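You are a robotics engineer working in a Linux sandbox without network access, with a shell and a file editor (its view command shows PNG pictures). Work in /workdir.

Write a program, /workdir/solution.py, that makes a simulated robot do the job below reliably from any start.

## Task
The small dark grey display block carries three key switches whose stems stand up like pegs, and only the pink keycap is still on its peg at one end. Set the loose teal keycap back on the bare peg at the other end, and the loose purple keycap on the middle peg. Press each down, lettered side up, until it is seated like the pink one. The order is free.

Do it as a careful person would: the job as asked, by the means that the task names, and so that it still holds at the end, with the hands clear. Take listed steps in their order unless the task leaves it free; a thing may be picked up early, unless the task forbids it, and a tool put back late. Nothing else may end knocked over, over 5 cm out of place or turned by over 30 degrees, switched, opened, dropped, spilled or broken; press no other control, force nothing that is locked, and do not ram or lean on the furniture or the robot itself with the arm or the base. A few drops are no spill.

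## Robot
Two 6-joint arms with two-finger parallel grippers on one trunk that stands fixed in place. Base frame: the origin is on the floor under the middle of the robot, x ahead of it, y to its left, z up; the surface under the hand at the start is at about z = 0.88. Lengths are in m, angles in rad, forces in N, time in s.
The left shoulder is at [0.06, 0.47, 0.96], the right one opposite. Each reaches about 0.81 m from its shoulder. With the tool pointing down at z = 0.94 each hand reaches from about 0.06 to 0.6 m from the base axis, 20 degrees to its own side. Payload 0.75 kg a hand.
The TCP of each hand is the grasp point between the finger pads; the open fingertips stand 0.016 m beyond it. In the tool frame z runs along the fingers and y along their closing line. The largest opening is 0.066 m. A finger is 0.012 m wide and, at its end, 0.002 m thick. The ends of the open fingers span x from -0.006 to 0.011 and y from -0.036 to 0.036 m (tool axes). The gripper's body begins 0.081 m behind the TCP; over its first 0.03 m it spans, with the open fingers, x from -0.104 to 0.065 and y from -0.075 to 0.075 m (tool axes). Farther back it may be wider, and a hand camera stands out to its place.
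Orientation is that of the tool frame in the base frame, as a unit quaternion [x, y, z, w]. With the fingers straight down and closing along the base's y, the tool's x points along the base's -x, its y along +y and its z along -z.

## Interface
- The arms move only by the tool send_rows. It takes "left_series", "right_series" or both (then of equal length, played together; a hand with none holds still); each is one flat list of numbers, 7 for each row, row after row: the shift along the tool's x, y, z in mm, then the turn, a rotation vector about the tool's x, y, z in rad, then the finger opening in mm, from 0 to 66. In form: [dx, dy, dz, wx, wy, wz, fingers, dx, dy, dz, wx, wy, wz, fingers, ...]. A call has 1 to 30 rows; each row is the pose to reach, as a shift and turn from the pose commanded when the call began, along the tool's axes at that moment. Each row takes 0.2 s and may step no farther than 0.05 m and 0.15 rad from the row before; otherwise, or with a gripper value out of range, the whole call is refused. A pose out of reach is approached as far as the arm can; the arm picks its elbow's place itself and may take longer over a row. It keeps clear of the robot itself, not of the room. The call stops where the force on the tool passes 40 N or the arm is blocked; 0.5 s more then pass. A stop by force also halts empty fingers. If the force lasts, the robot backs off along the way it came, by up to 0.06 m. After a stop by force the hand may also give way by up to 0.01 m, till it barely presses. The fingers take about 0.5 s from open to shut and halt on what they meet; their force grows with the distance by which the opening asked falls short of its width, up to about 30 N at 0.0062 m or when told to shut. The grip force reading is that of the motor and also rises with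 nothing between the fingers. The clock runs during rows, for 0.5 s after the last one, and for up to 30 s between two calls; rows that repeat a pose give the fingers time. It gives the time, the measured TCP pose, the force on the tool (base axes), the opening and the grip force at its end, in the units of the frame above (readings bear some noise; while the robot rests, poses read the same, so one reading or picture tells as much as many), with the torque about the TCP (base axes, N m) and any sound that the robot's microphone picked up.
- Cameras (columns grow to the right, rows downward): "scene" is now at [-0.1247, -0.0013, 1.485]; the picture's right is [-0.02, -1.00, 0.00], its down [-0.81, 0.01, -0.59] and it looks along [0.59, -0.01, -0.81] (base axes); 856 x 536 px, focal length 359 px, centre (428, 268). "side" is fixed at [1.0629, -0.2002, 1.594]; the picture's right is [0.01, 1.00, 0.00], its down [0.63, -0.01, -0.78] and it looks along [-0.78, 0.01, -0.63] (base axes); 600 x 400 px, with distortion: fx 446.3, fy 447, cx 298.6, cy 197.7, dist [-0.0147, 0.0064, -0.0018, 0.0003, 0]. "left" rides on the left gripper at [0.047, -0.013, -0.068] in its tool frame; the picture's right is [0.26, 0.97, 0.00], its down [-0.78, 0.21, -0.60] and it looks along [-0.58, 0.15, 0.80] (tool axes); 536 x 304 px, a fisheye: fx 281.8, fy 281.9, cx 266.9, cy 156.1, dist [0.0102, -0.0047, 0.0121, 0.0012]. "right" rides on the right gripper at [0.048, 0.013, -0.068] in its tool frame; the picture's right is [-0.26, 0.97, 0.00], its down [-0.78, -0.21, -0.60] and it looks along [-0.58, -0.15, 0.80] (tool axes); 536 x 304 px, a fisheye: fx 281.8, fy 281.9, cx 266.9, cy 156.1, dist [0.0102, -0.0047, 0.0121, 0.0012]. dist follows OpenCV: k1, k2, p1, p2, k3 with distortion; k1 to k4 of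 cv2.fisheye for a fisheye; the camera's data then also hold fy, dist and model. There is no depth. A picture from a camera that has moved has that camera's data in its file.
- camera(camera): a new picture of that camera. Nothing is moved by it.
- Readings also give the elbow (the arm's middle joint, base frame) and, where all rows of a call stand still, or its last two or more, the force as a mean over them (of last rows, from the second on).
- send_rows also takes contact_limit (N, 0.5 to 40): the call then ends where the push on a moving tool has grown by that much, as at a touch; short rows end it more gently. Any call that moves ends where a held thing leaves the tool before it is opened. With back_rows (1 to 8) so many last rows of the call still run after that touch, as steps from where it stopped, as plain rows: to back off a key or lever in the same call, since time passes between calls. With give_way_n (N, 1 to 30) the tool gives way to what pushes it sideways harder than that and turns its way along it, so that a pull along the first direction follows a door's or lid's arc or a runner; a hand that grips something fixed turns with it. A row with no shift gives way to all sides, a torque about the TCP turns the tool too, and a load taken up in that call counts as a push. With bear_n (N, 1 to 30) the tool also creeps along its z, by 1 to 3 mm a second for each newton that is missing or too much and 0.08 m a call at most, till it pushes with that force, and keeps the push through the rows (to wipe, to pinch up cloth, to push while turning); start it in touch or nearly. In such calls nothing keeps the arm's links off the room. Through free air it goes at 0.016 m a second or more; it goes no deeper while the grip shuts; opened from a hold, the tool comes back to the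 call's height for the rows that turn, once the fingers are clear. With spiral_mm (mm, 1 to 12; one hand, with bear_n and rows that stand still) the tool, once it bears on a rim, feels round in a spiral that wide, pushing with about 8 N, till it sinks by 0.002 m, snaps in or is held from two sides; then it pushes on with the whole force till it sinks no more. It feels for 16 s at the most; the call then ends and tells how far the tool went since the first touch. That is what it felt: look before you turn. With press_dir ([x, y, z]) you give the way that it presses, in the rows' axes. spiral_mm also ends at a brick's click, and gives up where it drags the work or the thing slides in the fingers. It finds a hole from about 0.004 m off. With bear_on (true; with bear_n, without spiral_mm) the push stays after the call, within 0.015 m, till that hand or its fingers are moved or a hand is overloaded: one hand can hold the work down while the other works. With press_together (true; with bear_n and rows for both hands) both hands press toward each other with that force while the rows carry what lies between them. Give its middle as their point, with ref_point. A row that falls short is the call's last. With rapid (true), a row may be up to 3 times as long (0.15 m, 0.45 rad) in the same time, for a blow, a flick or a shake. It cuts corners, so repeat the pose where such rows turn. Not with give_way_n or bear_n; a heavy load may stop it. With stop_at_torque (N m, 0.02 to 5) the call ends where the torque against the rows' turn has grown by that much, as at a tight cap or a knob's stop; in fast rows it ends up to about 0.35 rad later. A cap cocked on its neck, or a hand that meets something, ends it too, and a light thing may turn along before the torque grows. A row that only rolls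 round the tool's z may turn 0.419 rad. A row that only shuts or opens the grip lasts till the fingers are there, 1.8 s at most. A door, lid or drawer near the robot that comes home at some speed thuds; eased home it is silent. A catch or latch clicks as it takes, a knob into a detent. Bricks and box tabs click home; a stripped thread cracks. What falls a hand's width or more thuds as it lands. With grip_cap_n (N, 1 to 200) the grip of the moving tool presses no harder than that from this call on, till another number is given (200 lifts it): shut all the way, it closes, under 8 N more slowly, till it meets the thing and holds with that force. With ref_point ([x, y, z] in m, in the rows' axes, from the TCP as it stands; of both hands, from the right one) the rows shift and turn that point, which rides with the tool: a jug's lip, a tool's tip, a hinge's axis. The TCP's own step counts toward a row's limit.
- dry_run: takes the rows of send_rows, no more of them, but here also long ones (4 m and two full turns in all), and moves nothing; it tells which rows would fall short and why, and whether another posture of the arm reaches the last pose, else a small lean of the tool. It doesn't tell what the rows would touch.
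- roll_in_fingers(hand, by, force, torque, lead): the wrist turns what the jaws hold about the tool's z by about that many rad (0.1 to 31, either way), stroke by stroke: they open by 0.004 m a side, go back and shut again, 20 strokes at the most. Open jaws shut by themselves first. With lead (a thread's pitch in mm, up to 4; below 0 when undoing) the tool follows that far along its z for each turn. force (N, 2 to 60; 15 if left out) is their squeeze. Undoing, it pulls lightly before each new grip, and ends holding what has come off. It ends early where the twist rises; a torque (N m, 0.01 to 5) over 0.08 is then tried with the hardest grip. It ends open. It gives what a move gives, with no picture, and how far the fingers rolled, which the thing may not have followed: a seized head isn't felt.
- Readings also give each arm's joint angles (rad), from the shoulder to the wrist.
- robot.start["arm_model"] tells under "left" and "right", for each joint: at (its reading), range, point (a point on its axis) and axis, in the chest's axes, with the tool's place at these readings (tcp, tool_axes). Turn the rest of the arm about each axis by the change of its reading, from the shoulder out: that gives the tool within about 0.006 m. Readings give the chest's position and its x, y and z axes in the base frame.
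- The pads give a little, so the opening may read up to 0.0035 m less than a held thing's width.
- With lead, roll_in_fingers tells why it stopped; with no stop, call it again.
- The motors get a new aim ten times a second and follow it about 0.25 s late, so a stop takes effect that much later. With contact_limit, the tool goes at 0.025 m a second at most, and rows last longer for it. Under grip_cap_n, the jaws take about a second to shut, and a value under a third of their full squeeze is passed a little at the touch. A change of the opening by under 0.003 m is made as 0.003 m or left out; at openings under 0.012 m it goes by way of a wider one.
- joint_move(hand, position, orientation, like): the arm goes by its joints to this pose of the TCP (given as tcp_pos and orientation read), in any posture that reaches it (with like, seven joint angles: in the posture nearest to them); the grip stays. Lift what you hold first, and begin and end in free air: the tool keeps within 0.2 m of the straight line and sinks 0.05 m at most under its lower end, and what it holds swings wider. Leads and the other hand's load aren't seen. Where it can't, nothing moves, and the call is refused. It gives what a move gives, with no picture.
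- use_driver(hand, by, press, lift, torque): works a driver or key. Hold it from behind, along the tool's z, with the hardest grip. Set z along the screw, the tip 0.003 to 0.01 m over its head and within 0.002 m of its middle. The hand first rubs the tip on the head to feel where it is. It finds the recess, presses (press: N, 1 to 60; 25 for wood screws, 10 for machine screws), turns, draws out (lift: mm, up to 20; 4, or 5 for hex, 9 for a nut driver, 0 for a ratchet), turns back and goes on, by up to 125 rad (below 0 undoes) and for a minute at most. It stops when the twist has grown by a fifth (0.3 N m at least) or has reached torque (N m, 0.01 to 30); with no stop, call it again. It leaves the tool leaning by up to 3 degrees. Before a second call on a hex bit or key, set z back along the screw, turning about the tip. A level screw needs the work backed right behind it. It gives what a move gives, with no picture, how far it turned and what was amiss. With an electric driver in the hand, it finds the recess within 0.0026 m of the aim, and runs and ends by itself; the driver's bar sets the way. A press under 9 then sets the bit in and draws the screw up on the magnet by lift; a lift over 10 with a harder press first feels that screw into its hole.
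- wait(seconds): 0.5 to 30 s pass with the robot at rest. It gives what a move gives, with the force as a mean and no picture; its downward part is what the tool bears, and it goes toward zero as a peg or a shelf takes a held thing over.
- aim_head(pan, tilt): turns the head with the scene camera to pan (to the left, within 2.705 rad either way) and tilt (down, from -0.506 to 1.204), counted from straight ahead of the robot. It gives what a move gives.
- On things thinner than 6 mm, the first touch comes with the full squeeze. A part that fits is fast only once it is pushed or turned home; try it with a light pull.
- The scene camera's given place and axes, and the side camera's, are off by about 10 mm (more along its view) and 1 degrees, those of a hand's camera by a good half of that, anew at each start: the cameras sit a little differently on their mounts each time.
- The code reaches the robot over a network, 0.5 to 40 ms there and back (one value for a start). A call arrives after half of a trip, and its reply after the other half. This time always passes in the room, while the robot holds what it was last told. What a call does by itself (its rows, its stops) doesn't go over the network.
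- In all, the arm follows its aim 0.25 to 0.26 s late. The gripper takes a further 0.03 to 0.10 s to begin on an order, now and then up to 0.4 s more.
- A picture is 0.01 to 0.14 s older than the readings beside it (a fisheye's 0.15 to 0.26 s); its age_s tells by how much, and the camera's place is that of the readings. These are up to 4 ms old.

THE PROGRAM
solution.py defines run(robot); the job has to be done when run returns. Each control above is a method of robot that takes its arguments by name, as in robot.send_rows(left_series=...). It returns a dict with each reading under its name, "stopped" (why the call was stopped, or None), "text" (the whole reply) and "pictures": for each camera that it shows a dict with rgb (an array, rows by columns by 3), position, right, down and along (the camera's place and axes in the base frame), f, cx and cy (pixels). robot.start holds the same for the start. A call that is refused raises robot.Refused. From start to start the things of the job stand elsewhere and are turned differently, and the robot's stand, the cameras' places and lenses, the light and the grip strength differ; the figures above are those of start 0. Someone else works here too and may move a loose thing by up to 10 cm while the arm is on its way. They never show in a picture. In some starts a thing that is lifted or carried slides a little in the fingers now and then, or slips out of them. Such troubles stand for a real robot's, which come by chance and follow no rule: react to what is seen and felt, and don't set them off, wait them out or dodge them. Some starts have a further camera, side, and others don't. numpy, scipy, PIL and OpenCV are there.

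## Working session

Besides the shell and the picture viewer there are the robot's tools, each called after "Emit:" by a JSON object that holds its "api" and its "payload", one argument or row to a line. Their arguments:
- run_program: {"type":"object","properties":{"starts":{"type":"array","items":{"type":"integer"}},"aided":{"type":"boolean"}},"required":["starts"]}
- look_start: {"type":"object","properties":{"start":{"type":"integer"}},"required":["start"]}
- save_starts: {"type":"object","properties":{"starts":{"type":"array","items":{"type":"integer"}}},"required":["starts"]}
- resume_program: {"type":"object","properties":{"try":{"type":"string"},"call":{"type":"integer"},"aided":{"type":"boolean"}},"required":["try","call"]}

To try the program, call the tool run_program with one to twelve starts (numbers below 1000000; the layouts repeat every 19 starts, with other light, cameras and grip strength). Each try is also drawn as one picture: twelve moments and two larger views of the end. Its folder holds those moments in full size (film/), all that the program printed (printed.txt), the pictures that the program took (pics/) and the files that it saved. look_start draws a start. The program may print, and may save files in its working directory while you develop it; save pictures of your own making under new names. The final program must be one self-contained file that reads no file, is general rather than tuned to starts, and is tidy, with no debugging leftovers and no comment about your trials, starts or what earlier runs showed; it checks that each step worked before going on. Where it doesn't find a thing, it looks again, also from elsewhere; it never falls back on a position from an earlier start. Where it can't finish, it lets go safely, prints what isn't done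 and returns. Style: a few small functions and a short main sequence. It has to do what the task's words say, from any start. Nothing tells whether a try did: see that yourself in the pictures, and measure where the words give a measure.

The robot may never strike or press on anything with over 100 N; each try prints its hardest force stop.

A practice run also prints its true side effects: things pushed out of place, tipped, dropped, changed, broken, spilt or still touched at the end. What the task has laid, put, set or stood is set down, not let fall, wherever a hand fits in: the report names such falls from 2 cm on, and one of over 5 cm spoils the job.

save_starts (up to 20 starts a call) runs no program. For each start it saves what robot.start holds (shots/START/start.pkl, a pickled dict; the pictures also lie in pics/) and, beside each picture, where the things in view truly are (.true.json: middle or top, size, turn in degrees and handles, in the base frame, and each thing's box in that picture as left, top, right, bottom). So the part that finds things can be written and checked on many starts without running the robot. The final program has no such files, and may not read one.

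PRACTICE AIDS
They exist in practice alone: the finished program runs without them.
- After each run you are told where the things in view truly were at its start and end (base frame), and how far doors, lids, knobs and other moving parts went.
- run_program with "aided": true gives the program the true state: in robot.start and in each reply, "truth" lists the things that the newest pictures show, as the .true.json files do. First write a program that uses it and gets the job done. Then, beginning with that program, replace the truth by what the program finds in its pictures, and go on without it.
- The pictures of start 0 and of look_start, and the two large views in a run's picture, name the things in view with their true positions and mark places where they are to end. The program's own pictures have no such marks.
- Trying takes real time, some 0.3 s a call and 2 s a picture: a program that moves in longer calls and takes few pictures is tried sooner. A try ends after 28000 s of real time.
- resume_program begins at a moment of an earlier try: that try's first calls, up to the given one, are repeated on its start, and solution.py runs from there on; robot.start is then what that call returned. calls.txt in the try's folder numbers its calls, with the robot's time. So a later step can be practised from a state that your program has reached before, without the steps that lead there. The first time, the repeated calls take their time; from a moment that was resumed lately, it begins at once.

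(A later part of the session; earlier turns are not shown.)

Emit:
{"api": "run_program", "payload": {
  "starts": [0,1,2,7,8,9]
}}

```text
start 0: the program ran to its end; ended at 1737 s after 1008 calls; force stops 3, the hardest at 40 N; side effects: cap holder/cap tipped; picture: runs/032_start0/film.png
truly, at the start (base frame, m): keycap display block middle [0.481, 0.041, 0.893], turned -86.0 degrees; index card middle [0.43, -0.85, 0.88], turned -86.0 degrees; keycap middle [0.45, 0.2, 0.884], turned -90.0 degrees; blue-stem key switch middle [0.596, -0.59, 0.892], turned -71.0 degrees; keycap middle [0.483, 0.009, 0.911], turned -86.0 degrees; brown-stem key switch middle [0.597, -0.548, 0.892], turned -96.0 degrees; keycap middle [0.43, -0.02, 0.884], turned -90.0 degrees; red-stem key switch middle [0.597, -0.515, 0.892], turned -66.0 degrees; switch tray middle [0.615, -0.55, 0.889], turned -88.0 degrees; blue-stem key switch middle [0.635, -0.587, 0.892], turned -69.0 degrees; brown-stem key switch middle [0.634, -0.55, 0.892], turned -66.0 degrees; red-stem key switch middle [0.635, -0.512, 0.892], turned -91.0 degrees; ink pad middle [0.404, -1.01, 0.887], turned -90.0 degrees; parts scale middle [0.65, -0.86, 0.889], turned -90.0 degrees; blue test key middle [0.6, -0.408, 0.915], slid to -0.0 (shut 0.0, open 0.004); ink pad lid middle [0.477, -1.01, 0.882], turned to 180.0 degrees (shut 0.0, open 180.0)
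truly, at the end (base frame, m): keycap display block middle [0.473, 0.058, 0.893], turned -90.0 degrees; yellow test key middle [0.6, -0.36, 0.915], slid to -0.0 (shut 0.0, open 0.004); green test key middle [0.6, -0.384, 0.915], slid to -0.0 (shut 0.0, open 0.004); red test key middle [0.6, -0.336, 0.915], slid to -0.0 (shut 0.0, open 0.004); blue test key middle [0.6, -0.408, 0.915], slid to -0.0 (shut 0.0, open 0.004); key tester middle [0.63, -0.38, 0.894], turned -90.0 degrees; keycap middle [0.395, 0.072, 0.884], turned -168.0 degrees; red-stem key switch middle [0.597, -0.515, 0.892], turned -66.0 degrees; key tester switch middle [0.648, -0.424, 0.908], turned to 9.0 degrees (shut 9.0, open -9.0); brown-stem key switch middle [0.597, -0.548, 0.892], turned -96.0 degrees; keycap middle [0.473, 0.058, 0.911], turned -87.0 degrees; red-stem key switch middle [0.635, -0.512, 0.892], turned -91.0 degrees; switch tray middle [0.615, -0.55, 0.889], turned -88.0 degrees; blue-stem key switch middle [0.596, -0.59, 0.892], turned -71.0 degrees; brown-stem key switch middle [0.634, -0.55, 0.892], turned -66.0 degrees; keycap middle [0.473, 0.026, 0.911], turned -90.0 degrees
truly, parts that move: blue test key slides from 0 (shut) to 4 (open) mm: -0 at the start, -0 to -0 on the way, -0 at the end; ink pad lid turns from 0 (shut) to 180 (open) degrees: 180 at the start, 180 to 180 on the way, 180 at the end; green test key slides from 0 (shut) to 4 (open) mm: -0 at the start, -0 to -0 on the way, -0 at the end; yellow test key slides from 0 (shut) to 4 (open) mm: -0 at the start, -0 to -0 on the way, -0 at the end; red test key slides from 0 (shut) to 4 (open) mm: -0 at the start, -0 to -0 on the way, -0 at the end; key tester switch turns from 9 (shut) to -9 (open) degrees: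 9 at the start, 9 to 9 on the way, 9 at the end
Not done: the teal cap; it no longer lay as it had.

start 1: the program ran to its end; ended at 516 s after 340 calls; force stops 0; side effects: none; picture: runs/032_start1/film.png
truly, at the start (base frame, m): keycap display block middle [0.319, 0.061, 0.893], turned -79.0 degrees; keycap middle [0.325, 0.03, 0.911], turned -79.0 degrees; keycap middle [0.38, -0.07, 0.884], turned -90.0 degrees; keycap middle [0.4, 0.15, 0.884], turned -90.0 degrees; divider strip middle [0.65, 0.193, 0.881], turned -91.0 degrees; red test key middle [0.55, -0.386, 0.915], slid to -0.0 (shut 0.0, open 0.004)
truly, at the end (base frame, m): keycap display block middle [0.319, 0.061, 0.893], turned -79.0 degrees; red test key middle [0.55, -0.386, 0.915], slid to -0.0 (shut 0.0, open 0.004); yellow test key middle [0.55, -0.41, 0.915], slid to -0.0 (shut 0.0, open 0.004); green test key middle [0.55, -0.434, 0.915], slid to -0.0 (shut 0.0, open 0.004); blue test key middle [0.55, -0.458, 0.915], slid to -0.0 (shut 0.0, open 0.004); keycap middle [0.313, 0.092, 0.911], turned -79.0 degrees; key tester middle [0.58, -0.43, 0.894], turned -90.0 degrees; key tester switch middle [0.598, -0.474, 0.908], turned to 9.0 degrees (shut 9.0, open -9.0); keycap middle [0.319, 0.061, 0.911], turned -80.0 degrees; aluminium offcut middle [0.502, 0.615, 0.881], turned -26.0 degrees; keycap middle [0.325, 0.029, 0.911], turned -79.0 degrees; five-light frame plate middle [0.664, 0.39, 0.882], turned -91.0 degrees; red-stem key switch middle [0.584, -0.562, 0.892], turned -91.0 degrees; switch tray middle [0.565, -0.6, 0.889], turned -88.0 degrees; blue-stem key switch middle [0.546, -0.64, 0.892], turned -71.0 degrees; divider strip middle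 [0.65, 0.193, 0.881], turned -91.0 degrees
truly, parts that move: red test key slides from 0 (shut) to 4 (open) mm: -0 at the start, -0 to -0 on the way, -0 at the end; blue test key slides from 0 (shut) to 4 (open) mm: -0 at the start, -0 to -0 on the way, -0 at the end; yellow test key slides from 0 (shut) to 4 (open) mm: -0 at the start, -0 to -0 on the way, -0 at the end; green test key slides from 0 (shut) to 4 (open) mm: -0 at the start, -0 to -0 on the way, -0 at the end; key tester switch turns from 9 (shut) to -9 (open) degrees: 9 at the start, 9 to 9 on the way, 9 at the end

start 2: the program ran to its end; ended at 661 s after 450 calls; force stops 0; side effects: none; picture: runs/032_start2/film.png
truly, at the start (base frame, m): keycap display block middle [0.308, 0.07, 0.893], turned -149.0 degrees; keycap middle [0.4, 0.15, 0.884], turned -90.0 degrees; keycap middle [0.281, 0.054, 0.911], turned -149.0 degrees; keycap middle [0.38, -0.07, 0.884], turned -90.0 degrees; divider strip middle [0.65, 0.193, 0.881], turned -91.0 degrees; five-light frame plate middle [0.664, 0.39, 0.882], turned -91.0 degrees; number-pad switch plate middle [0.7, 0.044, 0.881], turned -89.0 degrees; red test key middle [0.55, -0.386, 0.915], slid to -0.0 (shut 0.0, open 0.004)
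truly, at the end (base frame, m): keycap display block middle [0.308, 0.07, 0.893], turned -149.0 degrees; red test key middle [0.55, -0.386, 0.915], slid to -0.0 (shut 0.0, open 0.004); yellow test key middle [0.55, -0.41, 0.915], slid to -0.0 (shut 0.0, open 0.004); green test key middle [0.55, -0.434, 0.915], slid to -0.0 (shut 0.0, open 0.004); blue test key middle [0.55, -0.458, 0.915], slid to -0.0 (shut 0.0, open 0.004); key tester middle [0.58, -0.43, 0.894], turned -90.0 degrees; keycap middle [0.336, 0.086, 0.911], turned -147.0 degrees; key tester switch middle [0.598, -0.474, 0.908], turned to 9.0 degrees (shut 9.0, open -9.0); keycap middle [0.308, 0.07, 0.911], turned -150.0 degrees; red-stem key switch middle [0.547, -0.565, 0.892], turned -66.0 degrees; keycap middle [0.281, 0.054, 0.911], turned -149.0 degrees; aluminium offcut middle [0.502, 0.615, 0.881], turned -26.0 degrees; brown-stem key switch middle [0.547, -0.598, 0.892], turned -96.0 degrees; five-light frame plate middle [0.664, 0.39, 0.882], turned -91.0 degrees; red-stem key switch middle [0.584, -0.562, 0.892], turned -91.0 degrees; switch tray middle [0.565, -0.6, 0.889], turned -88.0 degrees
truly, parts that move: red test key slides from 0 (shut) to 4 (open) mm: -0 at the start, -0 to -0 on the way, -0 at the end; yellow test key slides from 0 (shut) to 4 (open) mm: -0 at the start, -0 to -0 on the way, -0 at the end; green test key slides from 0 (shut) to 4 (open) mm: -0 at the start, -0 to -0 on the way, -0 at the end; blue test key slides from 0 (shut) to 4 (open) mm: -0 at the start, -0 to -0 on the way, -0 at the end; key tester switch turns from 9 (shut) to -9 (open) degrees: 9 at the start, 9 to 9 on the way, 9 at the end

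start 7: the program ran to its end; ended at 1328 s after 834 calls; force stops 0; side effects: cap holder/cap2 tipped; picture: runs/032_start7/film.png
truly, at the start (base frame, m): keycap display block middle [0.274, 0.13, 0.893], turned 83.0 degrees; keycap middle [0.38, -0.02, 0.884], turned -90.0 degrees; keycap middle [0.4, 0.2, 0.884], turned -90.0 degrees; keycap middle [0.278, 0.162, 0.911], turned 83.0 degrees; divider strip middle [0.65, 0.243, 0.881], turned -91.0 degrees; five-light frame plate middle [0.664, 0.441, 0.882], turned -91.0 degrees; number-pad switch plate middle [0.7, 0.094, 0.881], turned -89.0 degrees; aluminium offcut middle [0.502, 0.665, 0.881], turned -26.0 degrees
truly, at the end (base frame, m): keycap display block middle [0.274, 0.13, 0.893], turned 83.0 degrees; keycap middle [0.278, 0.162, 0.911], turned 83.0 degrees; yellow test key middle [0.55, -0.36, 0.915], slid to -0.0 (shut 0.0, open 0.004); red test key middle [0.55, -0.336, 0.915], slid to -0.0 (shut 0.0, open 0.004); green test key middle [0.55, -0.384, 0.915], slid to -0.0 (shut 0.0, open 0.004); blue test key middle [0.55, -0.408, 0.915], slid to -0.0 (shut 0.0, open 0.004); key tester middle [0.58, -0.38, 0.894], turned -90.0 degrees; keycap middle [0.27, 0.098, 0.911], turned 84.0 degrees; key tester switch middle [0.598, -0.424, 0.908], turned to 9.0 degrees (shut 9.0, open -9.0); red-stem key switch middle [0.547, -0.515, 0.892], turned -66.0 degrees; brown-stem key switch middle [0.547, -0.547, 0.892], turned -96.0 degrees; red-stem key switch middle [0.585, -0.512, 0.892], turned -91.0 degrees; switch tray middle [0.565, -0.55, 0.889], turned -88.0 degrees; blue-stem key switch middle [0.546, -0.59, 0.892], turned -71.0 degrees; brown-stem key switch middle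 [0.584, -0.55, 0.892], turned -66.0 degrees; five-light frame plate middle [0.664, 0.441, 0.882], turned -91.0 degrees
truly, parts that move: blue test key slides from 0 (shut) to 4 (open) mm: -0 at the start, -0 to -0 on the way, -0 at the end; yellow test key slides from 0 (shut) to 4 (open) mm: -0 at the start, -0 to -0 on the way, -0 at the end; green test key slides from 0 (shut) to 4 (open) mm: -0 at the start, -0 to -0 on the way, -0 at the end; red test key slides from 0 (shut) to 4 (open) mm: -0 at the start, -0 to -0 on the way, -0 at the end; key tester switch turns from 9 (shut) to -9 (open) degrees: 9 at the start, 9 to 9 on the way, 9 at the end
Not done: the purple cap; it was not found.

start 8: the program ran to its end; ended at 818 s after 565 calls; force stops 0; side effects: none; picture: runs/032_start8/film.png
truly, at the start (base frame, m): keycap display block middle [0.281, 0.079, 0.893], turned 106.0 degrees; keycap middle [0.272, 0.11, 0.911], turned 106.0 degrees; keycap middle [0.38, -0.07, 0.884], turned -90.0 degrees; keycap middle [0.4, 0.15, 0.884], turned -90.0 degrees; divider strip middle [0.65, 0.193, 0.881], turned -91.0 degrees; red test key middle [0.55, -0.386, 0.915], slid to -0.0 (shut 0.0, open 0.004); yellow test key middle [0.55, -0.41, 0.915], slid to -0.0 (shut 0.0, open 0.004); five-light frame plate middle [0.664, 0.39, 0.882], turned -91.0 degrees
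truly, at the end (base frame, m): keycap display block middle [0.281, 0.078, 0.893], turned 107.0 degrees; red test key middle [0.55, -0.386, 0.915], slid to -0.0 (shut 0.0, open 0.004); yellow test key middle [0.55, -0.41, 0.915], slid to -0.0 (shut 0.0, open 0.004); green test key middle [0.55, -0.434, 0.915], slid to -0.0 (shut 0.0, open 0.004); blue test key middle [0.55, -0.458, 0.915], slid to -0.0 (shut 0.0, open 0.004); keycap middle [0.272, 0.109, 0.911], turned 107.0 degrees; key tester middle [0.58, -0.43, 0.894], turned -90.0 degrees; keycap middle [0.281, 0.078, 0.911], turned 107.0 degrees; key tester switch middle [0.598, -0.474, 0.908], turned to 9.0 degrees (shut 9.0, open -9.0); aluminium offcut middle [0.502, 0.615, 0.881], turned -26.0 degrees; keycap middle [0.29, 0.047, 0.911], turned 106.0 degrees; five-light frame plate middle [0.664, 0.39, 0.882], turned -91.0 degrees; switch tray middle [0.565, -0.6, 0.889], turned -88.0 degrees; divider strip middle [0.65, 0.193, 0.881], turned -91.0 degrees; finished parts tray middle [0.57, 0.7, 0.89], turned -87.0 degrees
truly, parts that move: red test key slides from 0 (shut) to 4 (open) mm: -0 at the start, -0 to -0 on the way, -0 at the end; yellow test key slides from 0 (shut) to 4 (open) mm: -0 at the start, -0 to -0 on the way, -0 at the end; green test key slides from 0 (shut) to 4 (open) mm: -0 at the start, -0 to -0 on the way, -0 at the end; blue test key slides from 0 (shut) to 4 (open) mm: -0 at the start, -0 to -0 on the way, -0 at the end; key tester switch turns from 9 (shut) to -9 (open) degrees: 9 at the start, 9 to 9 on the way, 9 at the end

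start 9: the program ran to its end; ended at 640 s after 408 calls; force stops 0; side effects: none; picture: runs/032_start9/film.png
truly, at the start (base frame, m): keycap display block middle [0.431, 0.024, 0.893], turned -54.0 degrees; keycap middle [0.38, -0.12, 0.884], turned -90.0 degrees; keycap middle [0.4, 0.1, 0.884], turned -90.0 degrees; keycap middle [0.45, -0.002, 0.911], turned -54.0 degrees
truly, at the end (base frame, m): keycap display block middle [0.431, 0.024, 0.893], turned -54.0 degrees; red test key middle [0.55, -0.436, 0.915], slid to -0.0 (shut 0.0, open 0.004); yellow test key middle [0.55, -0.46, 0.915], slid to -0.0 (shut 0.0, open 0.004); aluminium offcut middle [0.502, 0.565, 0.881], turned -26.0 degrees; key tester middle [0.58, -0.48, 0.894], turned -90.0 degrees; keycap middle [0.413, 0.05, 0.911], turned -54.0 degrees; five-light frame plate middle [0.664, 0.34, 0.882], turned -91.0 degrees; keycap middle [0.431, 0.024, 0.911], turned -55.0 degrees; red-stem key switch middle [0.584, -0.612, 0.892], turned -91.0 degrees; brown-stem key switch middle [0.547, -0.648, 0.892], turned -96.0 degrees; keycap middle [0.45, -0.002, 0.911], turned -54.0 degrees; switch tray middle [0.565, -0.65, 0.889], turned -88.0 degrees; finished parts tray middle [0.57, 0.65, 0.89], turned -87.0 degrees; brown-stem key switch middle [0.584, -0.65, 0.892], turned -66.0 degrees; divider strip middle [0.65, 0.143, 0.881], turned -91.0 degrees; blue-stem key switch middle [0.546, -0.69, 0.892], turned -71.0 degrees
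truly, parts that move: red test key slides from 0 (shut) to 4 (open) mm: -0 at the start, -0 to -0 on the way, -0 at the end; yellow test key slides from 0 (shut) to 4 (open) mm: -0 at the start, -0 to -0 on the way, -0 at the end; green test key slides from 0 (shut) to 4 (open) mm: -0 at the start, -0 to -0 on the way, -0 at the end; blue test key slides from 0 (shut) to 4 (open) mm: -0 at the start, -0 to -0 on the way, -0 at the end; key tester switch turns from 9 (shut) to -9 (open) degrees: 9 at the start, 9 to 9 on the way, 9 at the end
```

```bash
cd /workdir; ls; ls dev; ls runs | tail -30; wc -l dev/*.py solution.py
```

```text
dev
pics
runs
shots
solution.py
start0
a4.py
a5.py
arm.py
arm_old.py
b.sh
base0.py
build.py
col.py
dbg.py
devlog.py
e1.py
e2.py
e20.py
e3.py
e4.py
e5.py
find.py
fing.py
fing2.py
geom.py
geom2.py
geom3.py
geom4.py
job.py
job_old.py
kin.py
lm.py
load.py
maps.py
mkset.py
mont.py
plan.py
r1.py
r2.py
r3.py
res.py
rs.sh
set.pkl
sl.sh
sv.py
t1.py
t10.py
t11.py
t12.py
t13.py
t14.py
t15.py
t16.py
t17.py
t18.py
t19.py
t2.py
t20.py
t21.py
t22.py
t3.py
t30.py
t31.py
t32.py
t33.py
t34.py
t35.py
t36.py
t37.py
t4.py
t5.py
t6.py
t7.py
t8.py
t9.py
v27
vis.py
vis0.py
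x1.py
x2.py
x3.py
x4.py
x5.py
x6.py
x7.py
x8.py
xbase.py
024_start13
025_start13
026_start3
027_start19
027_start20
027_start21
027_start22
027_start23
027_start24
027_start25
027_start26
027_start27
027_start28
027_start29
027_start30
028_start26
029_start29
030_start23
031_start0
031_start1
031_start2
031_start4
031_start5
031_start6
032_start0
032_start1
032_start2
032_start7
032_start8
032_start9
    15 dev/a4.py
    23 dev/a5.py
   191 dev/arm.py
   175 dev/arm_old.py
    35 dev/base0.py
    10 dev/build.py
    24 dev/col.py
     9 dev/dbg.py
    27 dev/devlog.py
    22 dev/e1.py
    19 dev/e2.py
    32 dev/e20.py
     7 dev/e3.py
    21 dev/e4.py
    18 dev/e5.py
   231 dev/find.py
    59 dev/fing.py
    69 dev/fing2.py
    47 dev/geom.py
    55 dev/geom2.py
    37 dev/geom3.py
    56 dev/geom4.py
   323 dev/job.py
   259 dev/job_old.py
    31 dev/kin.py
    14 dev/lm.py
    14 dev/load.py
    17 dev/maps.py
    23 dev/mkset.py
    16 dev/mont.py
   104 dev/plan.py
    15 dev/r1.py
     6 dev/r2.py
    30 dev/r3.py
    19 dev/res.py
    15 dev/sv.py
    21 dev/t1.py
     7 dev/t10.py
    11 dev/t11.py
    20 dev/t12.py
    15 dev/t13.py
    21 dev/t14.py
    13 dev/t15.py
    12 dev/t16.py
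    17 dev/t17.py
    12 dev/t18.py
    13 dev/t19.py
    12 dev/t2.py
    17 dev/t20.py
    12 dev/t21.py
    62 dev/t22.py
    18 dev/t3.py
     9 dev/t30.py
    28 dev/t31.py
    19 dev/t32.py
    23 dev/t33.py
    11 dev/t34.py
    13 dev/t35.py
    13 dev/t36.py
    17 dev/t37.py
    15 dev/t4.py
    16 dev/t5.py
     7 dev/t6.py
    28 dev/t7.py
    17 dev/t8.py
    17 dev/t9.py
   281 dev/vis.py
    84 dev/vis0.py
    35 dev/x1.py
    63 dev/x2.py
    23 dev/x3.py
    41 dev/x4.py
    33 dev/x5.py
    14 dev/x6.py
    22 dev/x7.py
    24 dev/x8.py
    18 dev/xbase.py
  1188 solution.py
  4410 total
```

```bash
cd /workdir/dev; cat job.py
```

```text
from plan import *  # dev

HOVER, OVER, LEAST_HELD = 8 * MM, 22 * MM, 5 * MM


def park(arm):
    arm.travel(shift(0.33, 0.36 if arm.side == 'left' else -0.36, 1.06) @ upright(0), 0.09)


def prepare(arm):
    """Takes the hand out of the way and finds its camera's place, against one background after another."""
    park(arm)
    for yaw in (25, -50, 25):
        if arm.calibrate():
            return
        arm.move(arm.tool @ turn(z=yaw * DEG))


def views(robot, arms):
    """Pictures of the bench from one place after another."""
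    for pan, tilt in ((0, 0.95), (0.25, 0.8), (-0.25, 0.8)):
        robot.aim_head(pan=pan, tilt=tilt)
        time.sleep(0.3)
        yield View(robot.camera(camera='scene')['pictures']['scene'])
    if 'side' in robot.start['pictures']:
        yield View(robot.camera(camera='side')['pictures']['side'])
    for arm in arms:
        for x, y in ((0.36, 0.1), (0.46, 0.2), (0.28, 0.05)):
            arm.travel(shift(x, y if arm.side == 'left' else -y, 1.0) @ upright(0), 0.09)
            yield arm.look()
        park(arm)


def survey(robot, arms, capped, colour):
    """Rough poses of the block, of the cap of this colour and of other loose caps; looks on till it has the first two."""
    block, caps = None, {}
    for view in views(robot, arms):
        if block is None:
            found, score = spot_block(view, capped)
            block = found if score > 0.75 else None
        for name in set(PEGS) - capped - set(caps):
            for point, _, _ in blobs(view, name, BENCH + 4 * MM)[:1]:
                caps[name] = shift(*point[:2], BENCH)
        note('survey', view=view, block=None if block is None else to_vector(block), caps={k: np.round(v[:2, 3], 3).tolist() for k, v in caps.items()})  # dev
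        if block is not None and colour in caps:
            return block, caps.pop(colour), list(caps.values())
    raise Trouble('the block was not found' if block is None else 'it was not found')


def sight(view, block, capped, span):
    """The block's fine pose in a hand's picture: within a span of where it was, or else anywhere; None where it isn't seen."""
    found, agree = track_block(view, block, capped, span)
    if agree < 0.6:
        spotted, _ = spot_block(view, capped)
        found, agree = track_block(view, block if spotted is None else spotted, capped, 14 * MM)
    note('sight', block=found, capped=list(capped), agree=float(agree), b=found[:3, 3] / MM)  # dev
    return found if agree >= 0.6 else None


def look_down(arm, place, yaw=0, aside=0):
    """Takes a picture of a place from above; gives it with that place turned as the hand faces it."""
    facing = place @ turn(z=arm.posture(place @ upright(0))[0] / 2 + yaw)
    arm.travel(facing @ shift(0, aside, CLEAR) @ grasp(0), CLEAR)
    return arm.look(), facing


def inspect(arm, colour, rough):
    """The place and the roll of a cap that lies on the open bench."""
    view, facing = look_down(arm, rough)
    for roll, yaws, least in ((0, (0, 22, 45, -22), 0.6), (UPSIDE_DOWN, (0, 22, 45, -22), 0.8), (ON_SIDE, range(0, 360, 30), 0.75)):
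        cap, agree = fit_loose_cap(view, colour, facing, roll, yaws)
        note('cap', arm, T=cap, roll=roll, agree=float(agree), v=None if cap is None else to_vector(cap) / np.r_[[MM] * 3, [DEG] * 3])  # dev
        if agree > least and norm(cap[:3, 3] - rough[:3, 3]) < 45 * MM:
            return cap, roll
    raise Trouble('it was not seen lying flat where it had been')


def locate(arm, colour, rough, block, capped):
    """The block's pose and, in its frame, the middle of a cap on or near it: where its rays from several sides meet."""
    place, across, eyes = shift(*(0.6 * rough + 0.4 * block)[:2, 3], BENCH + 20 * MM), [], []
    for yaw, aside in ((-50, -55), (-50, 55), (0, 0), (50, -55), (50, 55)):
        view, _ = look_down(arm, place, yaw * DEG, aside * MM)
        found, patches = sight(view, block, capped, 14 * MM), blobs(view, colour, BENCH + 15 * MM)
        if found is not None and patches:
            block, (eye, point) = found, apply(inv(found), [view.pose[:3, 3], patches[0][0]])
            across.append(np.eye(3) - np.outer(unit(point - eye), unit(point - eye)))
            eyes.append(across[-1] @ eye)
    return block, np.linalg.solve(sum(across), sum(eyes)) if len(eyes) > 1 else None


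def corrected(T, rough, cap):
    """A pose from the survey as a hand would see it, going by a cap that both have seen."""
    return pose((cap @ turn(z=-heading(cap)))[:3, :3] @ T[:3, :3], T[:3, 3] + cap[:3, 3] - rough[:3, 3])


class Hold:
    """A cap in the fingers: where it came from, how it looks and where it sits in the tool's frame."""

    def __init__(self, arm, colour, cap, view):
        self.arm, self.source = arm, cap
        self.likeness = Likeness(view, inv(view.pose) @ cap, colour)
        for force in (3, 5):
            arm.set_grip(0, grip_cap_n=force)
        self.width, self.gripped = arm.opening, inv(arm.tool) @ cap
        self.gripped[1, 3] = 0
        self.gripped = self.pose = self.gripped @ turn(z=-np.arctan2(self.gripped[1, 0], self.gripped[1, 1]))
        if arm.opening < LEAST_HELD:
            raise Trouble('the fingers did not close on it')

    def look(self):
        """Takes a picture and measures the cap anew; as its sides slope, the opening tells how far it has slid down."""
        view, arm = self.arm.look(), self.arm
        expected = self.gripped @ shift(z=(arm.opening - self.width) / 0.6)
        T, likeness = self.likeness.find(view, inv(arm.mount) @ expected)
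        note('held', arm, held=arm.mount @ T, like=float(likeness), op=arm.opening / MM, d=to_vector(inv(self.gripped) @ arm.mount @ T) / np.r_[[MM] * 3, [DEG] * 3])  # dev
        if likeness < 0.7 or not 12 * MM < arm.opening < 19 * MM:
            raise Trouble('it was not in the fingers as it should be')
        self.pose = arm.mount @ T
        view.blockers.append((T, CAP))
        return view

    def tool_at(self, target, height):
        return target @ shift(z=height) @ inv(self.pose)


def line_up(arm, place, held, across, angle):
    """Gives the drop once the shoulder will let a pose of the hand down on this place; till then it moves the hand nearer."""
    miss, slant = to_vector(inv(place) @ arm.tool @ held), arm.slant(place[:3, 3])
    aside = norm(miss[:2] - miss[2] * (slant @ place[:3, :2]))
    note('aside', aside=aside / MM, miss=miss / np.r_[[MM] * 3, [DEG] * 3])  # dev
    if aside < across and -3 * MM < miss[2] < 13 * MM and norm(miss[3:]) < angle:
        return miss[2]
    if aside > 20 * MM:
        arm.travel(place @ shift(z=OVER) @ inv(held), CLEAR)
    else:
        height = HOVER + 4 * MM * (aside > 4 * MM or miss[2] > 25 * MM)
        arm.settle(shift(*slant * height) @ place @ shift(z=height) @ inv(held), 0.85 * across + aside / 10, 3 * MM)


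def see_again(view, cap, colour, roll):
    """The pose of a cap on the bench, seen anew from nearer; a tipped cap shows less, so each picture counts for half."""
    seen, agree = fit_loose_cap(view, colour, cap, roll, (0, 15, -15))
    note('cap', T=seen, roll=roll, agree=float(agree), v=None if seen is None else to_vector(seen) / np.r_[[MM] * 3, [DEG] * 3])  # dev
    if seen is None and roll and any(norm(point - cap[:3, 3]) < 12 * MM for point, _, _ in blobs(view, colour, cap[2, 3] + 6 * MM)):
        return cap
    if seen is not None and not roll:
        seen = nearest_turn(seen, cap)
    if seen is None or norm(seen[:3, 3] - cap[:3, 3]) > 30 * MM or abs(wrap(heading(seen) - heading(cap))) > 20 * DEG:
        raise Trouble('it no longer lay as it had')
    return cap @ from_vector(to_vector(inv(cap) @ seen) / 2) if roll else seen


def pick(carry, looker, colour, see, slack):
    """Brings the fingers round the cap by sight and grips it; 'see' gives its place from a picture and its last place."""
    arm, cap = carry.arm, carry.source
    note('plan', side=carry.arm.side, cost=carry.cost, lean=np.arcsin((carry.grip)[0, 2]) / DEG, roll=np.array([carry.roll, carry.end_roll]) / DEG, yaws=np.array([heading(carry.source), heading(carry.target)]) / DEG, to=carry.target[:3, 3] / MM)  # dev
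    if arm is not looker:
        park(looker)
    arm.set_grip(OPEN)
    arm.travel(shift(z=35 * MM) @ cap @ carry.grip, CLEAR)
    for step in range(10):
        view = arm.look()
        cap = see(view, cap)
        drop = line_up(arm, cap, inv(carry.grip), slack * (1.6 + 0.15 * step) * MM, slack * (3 + 0.3 * step) * DEG)
        if drop is not None and drop < slack * (0.6 + 0.12 * step) * MM:
            return Hold(arm, colour, cap, view)
        if drop is not None:
            arm.sink(drop)
    raise Trouble('the fingers did not come to lie round it')


def let_go(arm):
    arm.relax()
    arm.set_grip(max(28, arm.opening / MM + 8) if arm.grip == 0 else arm.grip)
    arm.move(shift(z=35 * MM) @ arm.tool)


def bare(view, spot):
    """Whether the picture shows nothing in the way round this spot."""
    steps = np.arange(-20, 21, 2) * MM
    points = apply(inv(view.pose) @ spot, [(x, y, 0) for x in steps for y in steps])
    points = points[view.shows(points)]
    return len(points) < 100 or sample(view.map('bench'), view.project(points)[None]).mean() > 0.85


def set_down(hold, spot):
    """Sets the cap on a bare place at or beside this spot, feeling for the bench."""
    arm = hold.arm
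    for x, y in ((0, 0), (0.05, 0), (0, 0.05), (0, -0.05), (0.05, 0.05), (0.05, -0.05)):
        place = shift(x, y) @ spot
        arm.travel(hold.tool_at(place, CLEAR), CLEAR + 5 * MM)
        view = arm.look()
        view.blockers.append((inv(arm.mount), Solid('cap', [(0, -10, 20, -11, 11), (26, -10, 20, -11, 11)])))
        note('bare', bare=bare(view, place))  # dev
        if bare(view, place):
            break
    arm.settle(hold.tool_at(place, 10 * MM), 3 * MM, 3 * MM)
    for depth in (18, 12, 12, 12):
        if arm.lower(depth * MM) < (depth - 4) * MM:
            break


def hover(hold, block, place, capped):
    """Brings the cap by sight over its place on the block; gives the block's pose and the drop."""
    arm = hold.arm
    arm.travel(hold.tool_at(block @ place, OVER), CLEAR)
    for step in range(10):
        block = sight(hold.look(), block, capped, 14 * MM if step < 2 else 4 * MM)
        if block is None:
            raise Trouble('the block was not seen where it had been')
        if strain(arm, hold.tool_at(block @ place, 0)) > 25:
            raise Trouble('its peg was out of this hand\'s reach')
        drop = line_up(arm, block @ place, hold.pose, (0.7 + 0.1 * step) * MM, (3 + 0.3 * step) * DEG)
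        if drop is not None:
            return block, drop
    raise Trouble('it could not be lined up with its peg')


def press_on(hold, block, place, capped):
    """Presses the cap on its peg, harder by steps, till it snaps home; gives the block's pose."""
    arm = hold.arm
    block, drop = hover(hold, block, place, capped)
    arm.lower(drop + 1 * MM)
    arm.set_grip(0, grip_cap_n=15)
    for force in (10, 5, 4):
        arm.bear(force)
        if arm.snapped:
            note('snapped', force=force)  # dev
            return block
    note('nosnap')  # dev
    arm.relax()
    raise Trouble('it did not snap on')


def seen_seated(arm, colour, block, capped):
    """Whether the cap, let go, sits on its peg as the pink one does."""
    view = arm.look()
    block, agree = track_block(view, block, capped, 8 * MM)
    expected = inv(view.pose) @ block @ seat(colour)
    T, fits = fit(view, expected, [CAP], np.r_[[2 * MM] * 3, [3 * DEG] * 3], (2, 1.5))
    miss = to_vector(inv(expected) @ T)
    note('check', arm, block=block, capped=list(capped), agree=float(agree), fits=float(fits), miss=miss / np.r_[[MM] * 3, [DEG] * 3], clear=float(read_legend(view, T, colour)[1]))  # dev
    return min(agree, fits) > 0.6 and norm(miss[:3]) < 3 * MM and norm(miss[3:]) < 6 * DEG


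def clear_away(arms, looker, colour, rough, block, others, capped):
    """Takes a cap that lies on or against the block out to the open bench; gives False where it lies clear of it."""
    block, middle = locate(looker, colour, rough, block, capped)
    note('locate', middle=None if middle is None else middle / MM)  # dev
    if middle is None or beside(block, block @ shift(*middle)) > 26 * MM:
        return False
    carry = Planner(arms, block, others).clearing(middle, capped)
    arm, place = carry.arm, inv(block) @ carry.source

    def see(view, last):
        found = sight(view, last @ inv(place), capped, 8 * MM)
        return last if found is None else found @ place

    hold = pick(carry, looker, colour, see, 1.5)
    gripping = arm.tool
    arm.move(shift(z=16 * MM) @ gripping)
    if norm(see(arm.look(), hold.source)[:3, 3] - hold.source[:3, 3]) > 8 * MM:
        arm.move(gripping)
        raise Trouble('the block came up with it')
    set_down(hold, shift(z=5 * MM) @ carry.target)
    return True


def carry_cap(robot, arms, colour, capped):
    """One carry of a cap: onto its peg, or to a spot on the bench to free it, to right it or to pass it to the other hand."""
    block, rough, others = survey(robot, arms, capped, colour)
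    looker = min(arms, key=lambda arm: norm(rough[:3, 3] - arm.points[1]))
    if beside(block, rough) < 35 * MM and clear_away(arms, looker, colour, rough, block, others, capped):
        return
    cap, roll = inspect(looker, colour, rough)
    seen, *others = [shift(*(cap - rough)[:3, 3]) @ T for T in (block, *others)]
    planner = Planner(arms, seen, others)
    carry = planner.righting(cap, roll) if roll else planner.to_peg(cap, seen @ seat(colour))
    hold = pick(carry, looker, colour, lambda view, last: see_again(view, last, colour, carry.roll), 1.5 if roll else 1)
    arm, spot, arm.snapped = carry.arm, hold.source, False
    try:
        if carry.target[2, 3] < seen[2, 3] + 15 * MM:
            spot = corrected(carry.target, cap, hold.source)
            hold.pose = hold.pose @ resting(carry.roll) @ inv(resting(carry.end_roll))
        else:
            block = press_on(hold, corrected(block, rough, hold.source), inv(seen) @ carry.target, capped)
    finally:
        if arm.snapped:
            capped.add(colour)
        elif arm.opening > LEAST_HELD:
            set_down(hold, spot)
        let_go(arm)
    if arm.snapped and not seen_seated(arm, colour, block, capped):
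        raise Trouble('it snapped on but was not seen seated')


def withdraw(arm):
    if arm.grip == 0:
        let_go(arm)
    park(arm)


def attempt(step, *arguments):
    """Runs a step; gives the trouble that ended it, if any."""
    try:
        step(*arguments)
    except Trouble as trouble:
        note('trouble', what=str(trouble))  # dev
        return trouble


def run(robot):
    arms, capped, troubles = [Arm(robot, 'left'), Arm(robot, 'right')], {'pink'}, {}
    for arm in arms:
        attempt(prepare, arm)
    for colour in (['teal'] * 4 + ['purple'] * 4) * 4:
        if colour not in capped:
            troubles[colour] = attempt(carry_cap, robot, arms, colour, capped)
            for arm in arms:
                attempt(withdraw, arm)
    for colour, trouble in troubles.items():
        if trouble or colour not in capped:
            print(f'Not done: the {colour} cap; {trouble or "it is still loose"}.')
```

```bash
cd /workdir/dev; cat plan.py; cat arm.py
```

```text
from arm import *  # dev

GRIP_HEIGHT, OPEN, CLEAR = 2.8 * MM, 34, 52 * MM
LEANS = np.arange(-32, 37, 4) * DEG
HAND = fingers(OPEN * MM) + [Solid('body', [(-81, -104, 65, -75, 75), (-120, -104, 65, -75, 75)]),
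                             Solid('camera', [(-50, 30, 75, -35, 35), (-90, 30, 75, -35, 35)])]
SWEEP = TIPS + MM * np.array([(x * (4.8 + 0.28 * up), side * y, -up) for up in range(0, 37, 6) for x in (-1, 0, 1)
                              for side in (-1, 1) for y in np.linspace(7, OPEN / 2 + 1.7 + 0.44 * up, 5)])
BULK = MM * np.array([(x, y, 16) for x in range(-50, 51, 5) for y in (-20, -10, 10, 20)]
                     + [(x, y, 36) for x in range(-40, 41, 5) for y in (-8, 0, 8)])
Carry = namedtuple('Carry', 'cost arm source target grip roll end_roll', defaults=(0, 0))


def gap(points, solids):
    return min((points @ solid.normals.T - solid.levels).max(1).min() for solid in solids)


def beside(block, T):
    """How far a place lies outside the block's outline."""
    return norm(np.maximum(np.abs((inv(block) @ T)[:2, 3]) - BULK[:, :2].max(0), 0))


def grasp(lean, roll=0):
    """The tool's pose at a cap's place: it grips an upright cap by its sloping sides, a tipped one by the edges of its foot."""
    height, touch = (8.3 * MM, [0, 0, -3.5]) if roll else (GRIP_HEIGHT, [4 * np.clip(lean / (20 * DEG), -1, 1), 0, 0])
    return shift(z=height) @ turn(y=np.pi - lean) @ shift(*-TIPS - MM * np.array(touch))


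def strain(arm, tool):
    """The cost of a pose near the ends of the arm's reach or of its wrist's twist."""
    _, stretch, twist = arm.posture(tool)
    reach = (max(stretch - 0.915, 0) / 0.027) ** 3 + (max(0.6 - stretch, 0) / 0.05) ** 2
    return reach + (twist / (130 * DEG)) ** 2 + (max(abs(twist) - 140 * DEG, 0) / (5 * DEG)) ** 2


class Planner:
    """Chooses the hand, the grip and the goal of the next carry, given the block and the other loose caps."""

    def __init__(self, arms, block, others):
        self.arms, self.block, self.others = arms, block, others
        self.obstacles = np.vstack([apply(block, BULK), *(apply(T, CAP.corners) for T in others)])

    def cost(self, arm, cap, grip):
        """The cost of gripping a cap at this pose; on the block, the camera sees most when it looks across the row."""
        cost = strain(arm, cap @ grip)
        if cap[2, 3] > self.block[2, 3] + 15 * MM:
            return cost + 0.7 * abs(np.cos(heading(cap) - heading(self.block)))
        if cost < 50:
            cost += (max(10 * MM - gap(apply(inv(cap @ grip), self.obstacles), HAND), 0) / (3 * MM)) ** 2
        return cost

    def free_spots(self, cap, width):
        """Poses on the bench before the robot, clear of what lies there and well in from its edge."""
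        nearest = np.clip(min(T[0, 3] for T in (cap, self.block, *self.others)), 0.31, 0.38)
        spots = [shift(x, y, self.block[2, 3]) for x in nearest + np.array([0, 0.03, 0.06]) for y in np.arange(-width, width + 0.01, 0.03)]
        return [spot @ turn(z=yaw * DEG) for spot in spots for yaw in range(0, 360, 45)
                if norm(self.obstacles[:, :2] - spot[:2, 3], axis=1).min() > 40 * MM]

    def to_free_spot(self, carry, grips):
        """The carry, ending at a near spot where these grips are easy."""
        def cost(spot):
            return 20 * norm(spot[:2, 3] - carry.source[:2, 3]) + sum(self.cost(carry.arm, spot, grip) for grip in grips)
        return carry._replace(target=min(self.free_spots(carry.source, 0.21), key=cost))

    def easiest(self, source, target):
        """The easiest way for one hand to take a cap from one pose to another; both are given as that hand faces the cap."""
        return min((Carry(self.cost(arm, start, grip) + self.cost(arm, end, grip) + (lean / (10 * DEG)) ** 2, arm, start, end, grip)
                    for lean, grip in zip(LEANS, map(grasp, LEANS)) for arm in self.arms
                    for start, end in zip(quarter_turns(source), quarter_turns(target))), key=first)

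    def to_peg(self, cap, peg):
        """A carry to the peg, or, where no hand reaches both well, to a spot from which the other hand takes the cap on."""
        direct = self.easiest(cap, peg)
        options = [(direct.cost, direct)]
        for spot in self.free_spots(cap, 0.09) if direct.cost > 7 else []:
            leg = self.easiest(cap, spot)
            if leg.cost + 5 < min(options, key=first)[0]:
                options.append((leg.cost + 5 + self.easiest(spot, peg).cost, leg))
        return min(options, key=first)[1]

    def righting(self, cap, roll):
        """A carry that rolls a tipped cap past its balance towards upright; where no hand can do that here, one that only moves it."""
        faces, options = quarter_turns(cap), []
        ways, angle = ([(faces[0], roll), (faces[2], -roll)], 56 * DEG) if roll == ON_SIDE else (product(faces, (roll, -roll)), 68 * DEG)
        for arm, (start, roll), lean in product(self.arms, ways, LEANS):
            cost = self.cost(arm, start, grasp(lean, roll)) + (lean / (25 * DEG)) ** 2
            options.append(Carry(cost + 12, arm, start, None, grasp(lean, roll), roll, roll))
            if abs(lean + np.sign(roll) * angle - LEANS.mean()) < 35 * DEG:
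                options.append(options[-1]._replace(cost=cost, end_roll=roll - np.sign(roll) * angle))
        best = min(options, key=first)
        return self.to_free_spot(best, [resting(best.end_roll) @ inv(resting(best.roll)) @ best.grip,
                                        grasp(-np.sign(best.roll) * 28 * DEG, best.roll)])

    def clearing(self, middle, capped):
        """A carry that takes a cap off or away from the block, however it lies, with the fingers clear of the block as they shut."""
        solids, options = [solid.placed(self.block) for solid in block_solids(capped)], []
        for yaw, depth, off, lean in product(range(0, 360, 15), (0, 2, 4.5), (-3, 0, 3), LEANS[4::4]):
            height = max(middle[2] - depth * MM - GRIP_HEIGHT, 0)
            start, grip = self.block @ shift(*middle[:2], height) @ turn(z=yaw * DEG) @ shift(off * MM), grasp(lean)
            cost = (max(5 * MM - gap(apply(start @ grip, SWEEP), solids), 0) / (1.7 * MM)) ** 3
            cost += abs(off) / 3 + 6 / (depth + 1) + (lean / (14 * DEG)) ** 2 + abs(np.sin(2 * yaw * DEG))
            options += [Carry(cost + strain(arm, start @ grip), arm, start, None, grip) for arm in self.arms]
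        best = min(options, key=first)
        return self.to_free_spot(best, [best.grip])
from find import *  # dev

JOINTS = [0, 1, 3, 4, 5, 6]
PLAY = np.array([3, 15, 6, 3, 5, 4]) * 1e-3
SAG = np.array([0, -11, 0, 0, 0, 0]) * 1e-3
SIDE = np.array([1, 1, 1, 1, -1, 1])
GIVE = np.array([0, 1 / 210, 1 / 330, 0, 0, 0])


class Trouble(Exception):
    """A step did not work; the job goes on from a fresh look."""


def upright(yaw):
    """Fingers down; at yaw 0 the camera is on the side of the trunk."""
    return turn(z=yaw) @ turn(y=np.pi)


class Arm:
    """One arm with its camera. Poses are those of the tool, as the motors read them."""

    def __init__(self, robot, side):
        self.robot, self.side, self.grip, self.snapped = robot, side, 66, False
        model, start = robot.start['arm_model'][side], robot.start
        chest = pose(np.array(start['chest axes']).T, start['chest position'])
        self.zero = np.array(model['at'])[JOINTS]
        self.points = apply(chest, model['point'])[JOINTS]
        self.axes = unit(np.array(model['axis'])[JOINTS] @ chest[:3, :3].T)
        self.home = chest @ pose(Rotation.from_matrix(np.array(model['tool_axes']).T).as_matrix(), model['tcp'])
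        self.wrist = apply(inv(self.home), self.points[4])
        self.span = norm(self.points[2] - self.points[1]) + norm(self.points[4] - self.points[2])
        self.read(start)
        self.aim, self.bias = self.tool, SAG + PLAY * SIDE
        self.given_mount = self.mount = inv(self.tool) @ View(start['pictures'][side]).pose

    def read(self, reply):
        self.reply = reply
        self.tool = pose(Rotation.from_quat(reply[self.side + '_orientation']).as_matrix(), reply[self.side + '_tcp_pos'])
        self.joints = self.solve(self.tool, np.array(reply[self.side + '_joint angles'])[JOINTS])
        self.opening = reply[self.side + '_opening']
        self.snapped = self.snapped or 'snap' in str(reply.get('heard'))

    def forward(self, joints):
        """The tool's pose at these joint angles, and its Jacobian."""
        T, axes, points = np.eye(4), [], []
        for R, axis, point in zip(Rotation.from_rotvec(self.axes * (joints - self.zero)[:, None]).as_matrix(), self.axes, self.points):
            axes.append(T[:3, :3] @ axis)
            points.append(apply(T, point))
            T = T @ pose(R, point - R @ point)
        T = T @ self.home
        return T, np.hstack([np.cross(axes, T[:3, 3] - np.array(points)), axes]).T

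    def posture(self, goal):
        """What a pose asks of the arm: its swing, the share of its full stretch, the wrist's roll."""
        out = apply(goal, self.wrist) - self.points[1]
        swing = np.arctan2(out[1], out[0])
        return swing, norm(out) / self.span, wrap(heading(goal) - swing - np.pi)

    def within_reach(self, goal, most):
        """The pose, leant towards the shoulder about the fingertips till it takes no more than this stretch."""
        for _ in range(70):
            swing, stretch, _ = self.posture(goal)
            if stretch < most:
                break
            tips = apply(goal, TIPS)
            goal = shift(*tips) @ turn(np.sin(swing) * DEG / 2, -np.cos(swing) * DEG / 2) @ shift(*-tips) @ goal
        return goal

    def solve(self, goal, joints=None):
        """The joint angles that come nearest to this pose."""
        if joints is None:
            goal = self.within_reach(goal, 0.99)
            swing, _, roll = self.posture(goal)
            joints = np.array([swing * self.axes[0, 2], 0.6, 1.0, 0, 1.5, roll * np.sign(self.axes[5, 2])])
        for _ in range(40):
            T, J = self.forward(joints)
            error = np.r_[goal[:3, 3] - T[:3, 3], Rotation.from_matrix(goal[:3, :3] @ T[:3, :3].T).as_rotvec()]
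            if np.abs(error).max() < 1e-6:
                break
            step = np.linalg.solve(J.T @ J + 1e-5 * np.eye(6), J.T @ error)
            joints = joints + step * min(1, 0.3 / np.abs(step).max())
        return joints

    def send(self, poses, **options):
        """Commands these poses, one row each."""
        for k in range(0, len(poses), 30):
            rows = [[*v[:3] / MM, *v[3:], self.grip] for v in (to_vector(inv(self.aim) @ T) for T in poses[k:k + 30])]
            try:
                self.read(self.robot.send_rows(**{self.side + '_series': np.ravel(rows).tolist()}, **options))
            except self.robot.Refused as refusal:
                raise Trouble(f'a move was refused: {refusal}')
            self.aim = self.tool if self.reply['stopped'] else poses[k:k + 30][-1]
            note('send', self, options=options)  # dev
            if self.reply['stopped']:
                raise Trouble(self.reply['stopped'])

    def path(self, start, end, step=25 * MM, swing=0.12):
        """Poses between two sets of joint angles: the tool goes straight and turns as the joints do."""
        a, b = self.forward(start)[0], self.forward(end)[0]
        count = int(max(norm(b[:3, 3] - a[:3, 3]) / step, np.abs(end - start).sum() / swing)) + 1
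        return [pose(self.forward(start + t * (end - start))[0][:3, :3], a[:3, 3] + t * (b[:3, 3] - a[:3, 3]))
                for t in np.arange(1, count + 1) / count]

    def commanded(self):
        return self.solve(self.aim, self.joints)

    def move(self, goal):
        """Goes straight to a pose, within some millimetres: all along the way each joint is led by its play."""
        way = [self.joints]
        for T in self.path(self.joints, self.solve(self.within_reach(goal, 0.94))):
            way.append(self.solve(T, way[-1]))
        leads = SAG + 1.4 * PLAY * np.clip(np.diff(way, axis=0) / 0.005, -1, 1)
        aims = [self.commanded(), way[0] + leads[0], *(way[1:] + leads)]
        self.send([T for start, end in zip(aims, aims[1:]) for T in self.path(start, end, 45 * MM, 0.145)])

    def travel(self, goal, clearance):
        """Goes to a pose by way of a height at which the fingertips are clear of all things."""
        for T in (self.tool, goal):
            missing = BENCH + clearance - apply(T, TIPS)[2]
            if missing > 3 * MM:
                self.move(shift(z=missing) @ T)
        self.move(goal)

    def settle(self, goal, across, up, tries=4):
        """Comes to a pose with each joint from the same side, and again with the miss allowed for, till it is there."""
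        joints = self.solve(goal)
        for k in range(tries):
            aim = joints + self.bias
            back, rest = aim - SIDE * (2 * PLAY + 0.012), aim - SIDE * PLAY
            self.send(self.path(self.commanded(), back) + [self.forward(q)[0] for q in (back, (back + aim) / 2, aim, aim, rest)])
            miss = self.tool[:3, 3] - goal[:3, 3]
            self.bias = self.bias + (0.6 if norm(miss) > 4 * MM else 0.3) * (joints - self.joints).clip(-0.015, 0.015)
            note('settle', self, miss=miss / MM, turn=to_vector(inv(goal) @ self.tool)[3:] / DEG, bias=self.bias * 1000)  # dev
            if norm(miss[:2]) < across and abs(miss[2]) < up:
                break

    def slant(self, point):
        """How far a point of the hand goes sideways for each unit that the shoulder lifts it."""
        out = point - self.points[1]
        return np.r_[-out[2] * out[:2] / (out[:2] @ out[:2]), 0]

    def lower(self, depth):
        """Lets the hand down by its shoulder alone; gives how far it went."""
        start, top = self.commanded(), self.tool[2, 3]
        end = start.copy()
        end[1] = self.joints[1] + self.bias[1] - depth / self.forward(self.joints)[1][2, 1]
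        self.send(self.path(start, end, 3 * MM) + [self.forward(end)[0]])
        return top - self.tool[2, 3]

    def sink(self, depth):
        """Lets the hand down by just so much, in nudges of the shoulder."""
        aim, height, rate = self.commanded(), self.tool[2, 3] - depth, -self.forward(self.joints)[1][2, 1]
        aim[1] = self.joints[1] + self.bias[1] - 0.004
        for _ in range(8):
            aim[1] += max(0.5 * (self.tool[2, 3] - height), 0.7 * MM) / rate
            self.send(self.path(self.commanded(), aim, 4 * MM))
            if self.tool[2, 3] < height + 0.5 * MM:
                break
        else:
            self.relax()
        note('sunk', miss=(self.tool[2, 3] - height) / MM)  # dev

    def bear(self, force):
        """Bears straight down with about so much more force."""
        start = self.commanded()
        end = start - force * self.forward(self.joints)[1][2] * GIVE
        self.send(self.path(start, end, 4 * MM) + [self.forward(end)[0]] * 2)

    def relax(self):
        """Stays where it is and presses on nothing."""
        self.send(self.path(self.commanded(), self.joints + self.bias - SIDE * PLAY, 8 * MM))

    def set_grip(self, opening, **options):
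        self.grip = opening
        self.send([self.aim] * 3, **options)

    def look(self):
        self.read(self.robot.wait(seconds=0.5))
        view = View(self.robot.camera(camera=self.side)['pictures'][self.side])
        view.pose = self.tool @ self.mount
        view.blockers = [(inv(self.mount), finger) for finger in fingers(self.opening)]
        note('look', self, view=view)  # dev
        return view

    def calibrate(self):
        """Finds where the camera truly sits on the hand."""
        T, agree = find_fingers(self.look(), inv(self.given_mount), self.opening)
        note('calibrate', self, agree=agree, off=(inv(T) - self.given_mount)[:3, 3] / MM)  # dev
        if agree > 0.7:
            self.mount = inv(T)
        return agree > 0.7
```

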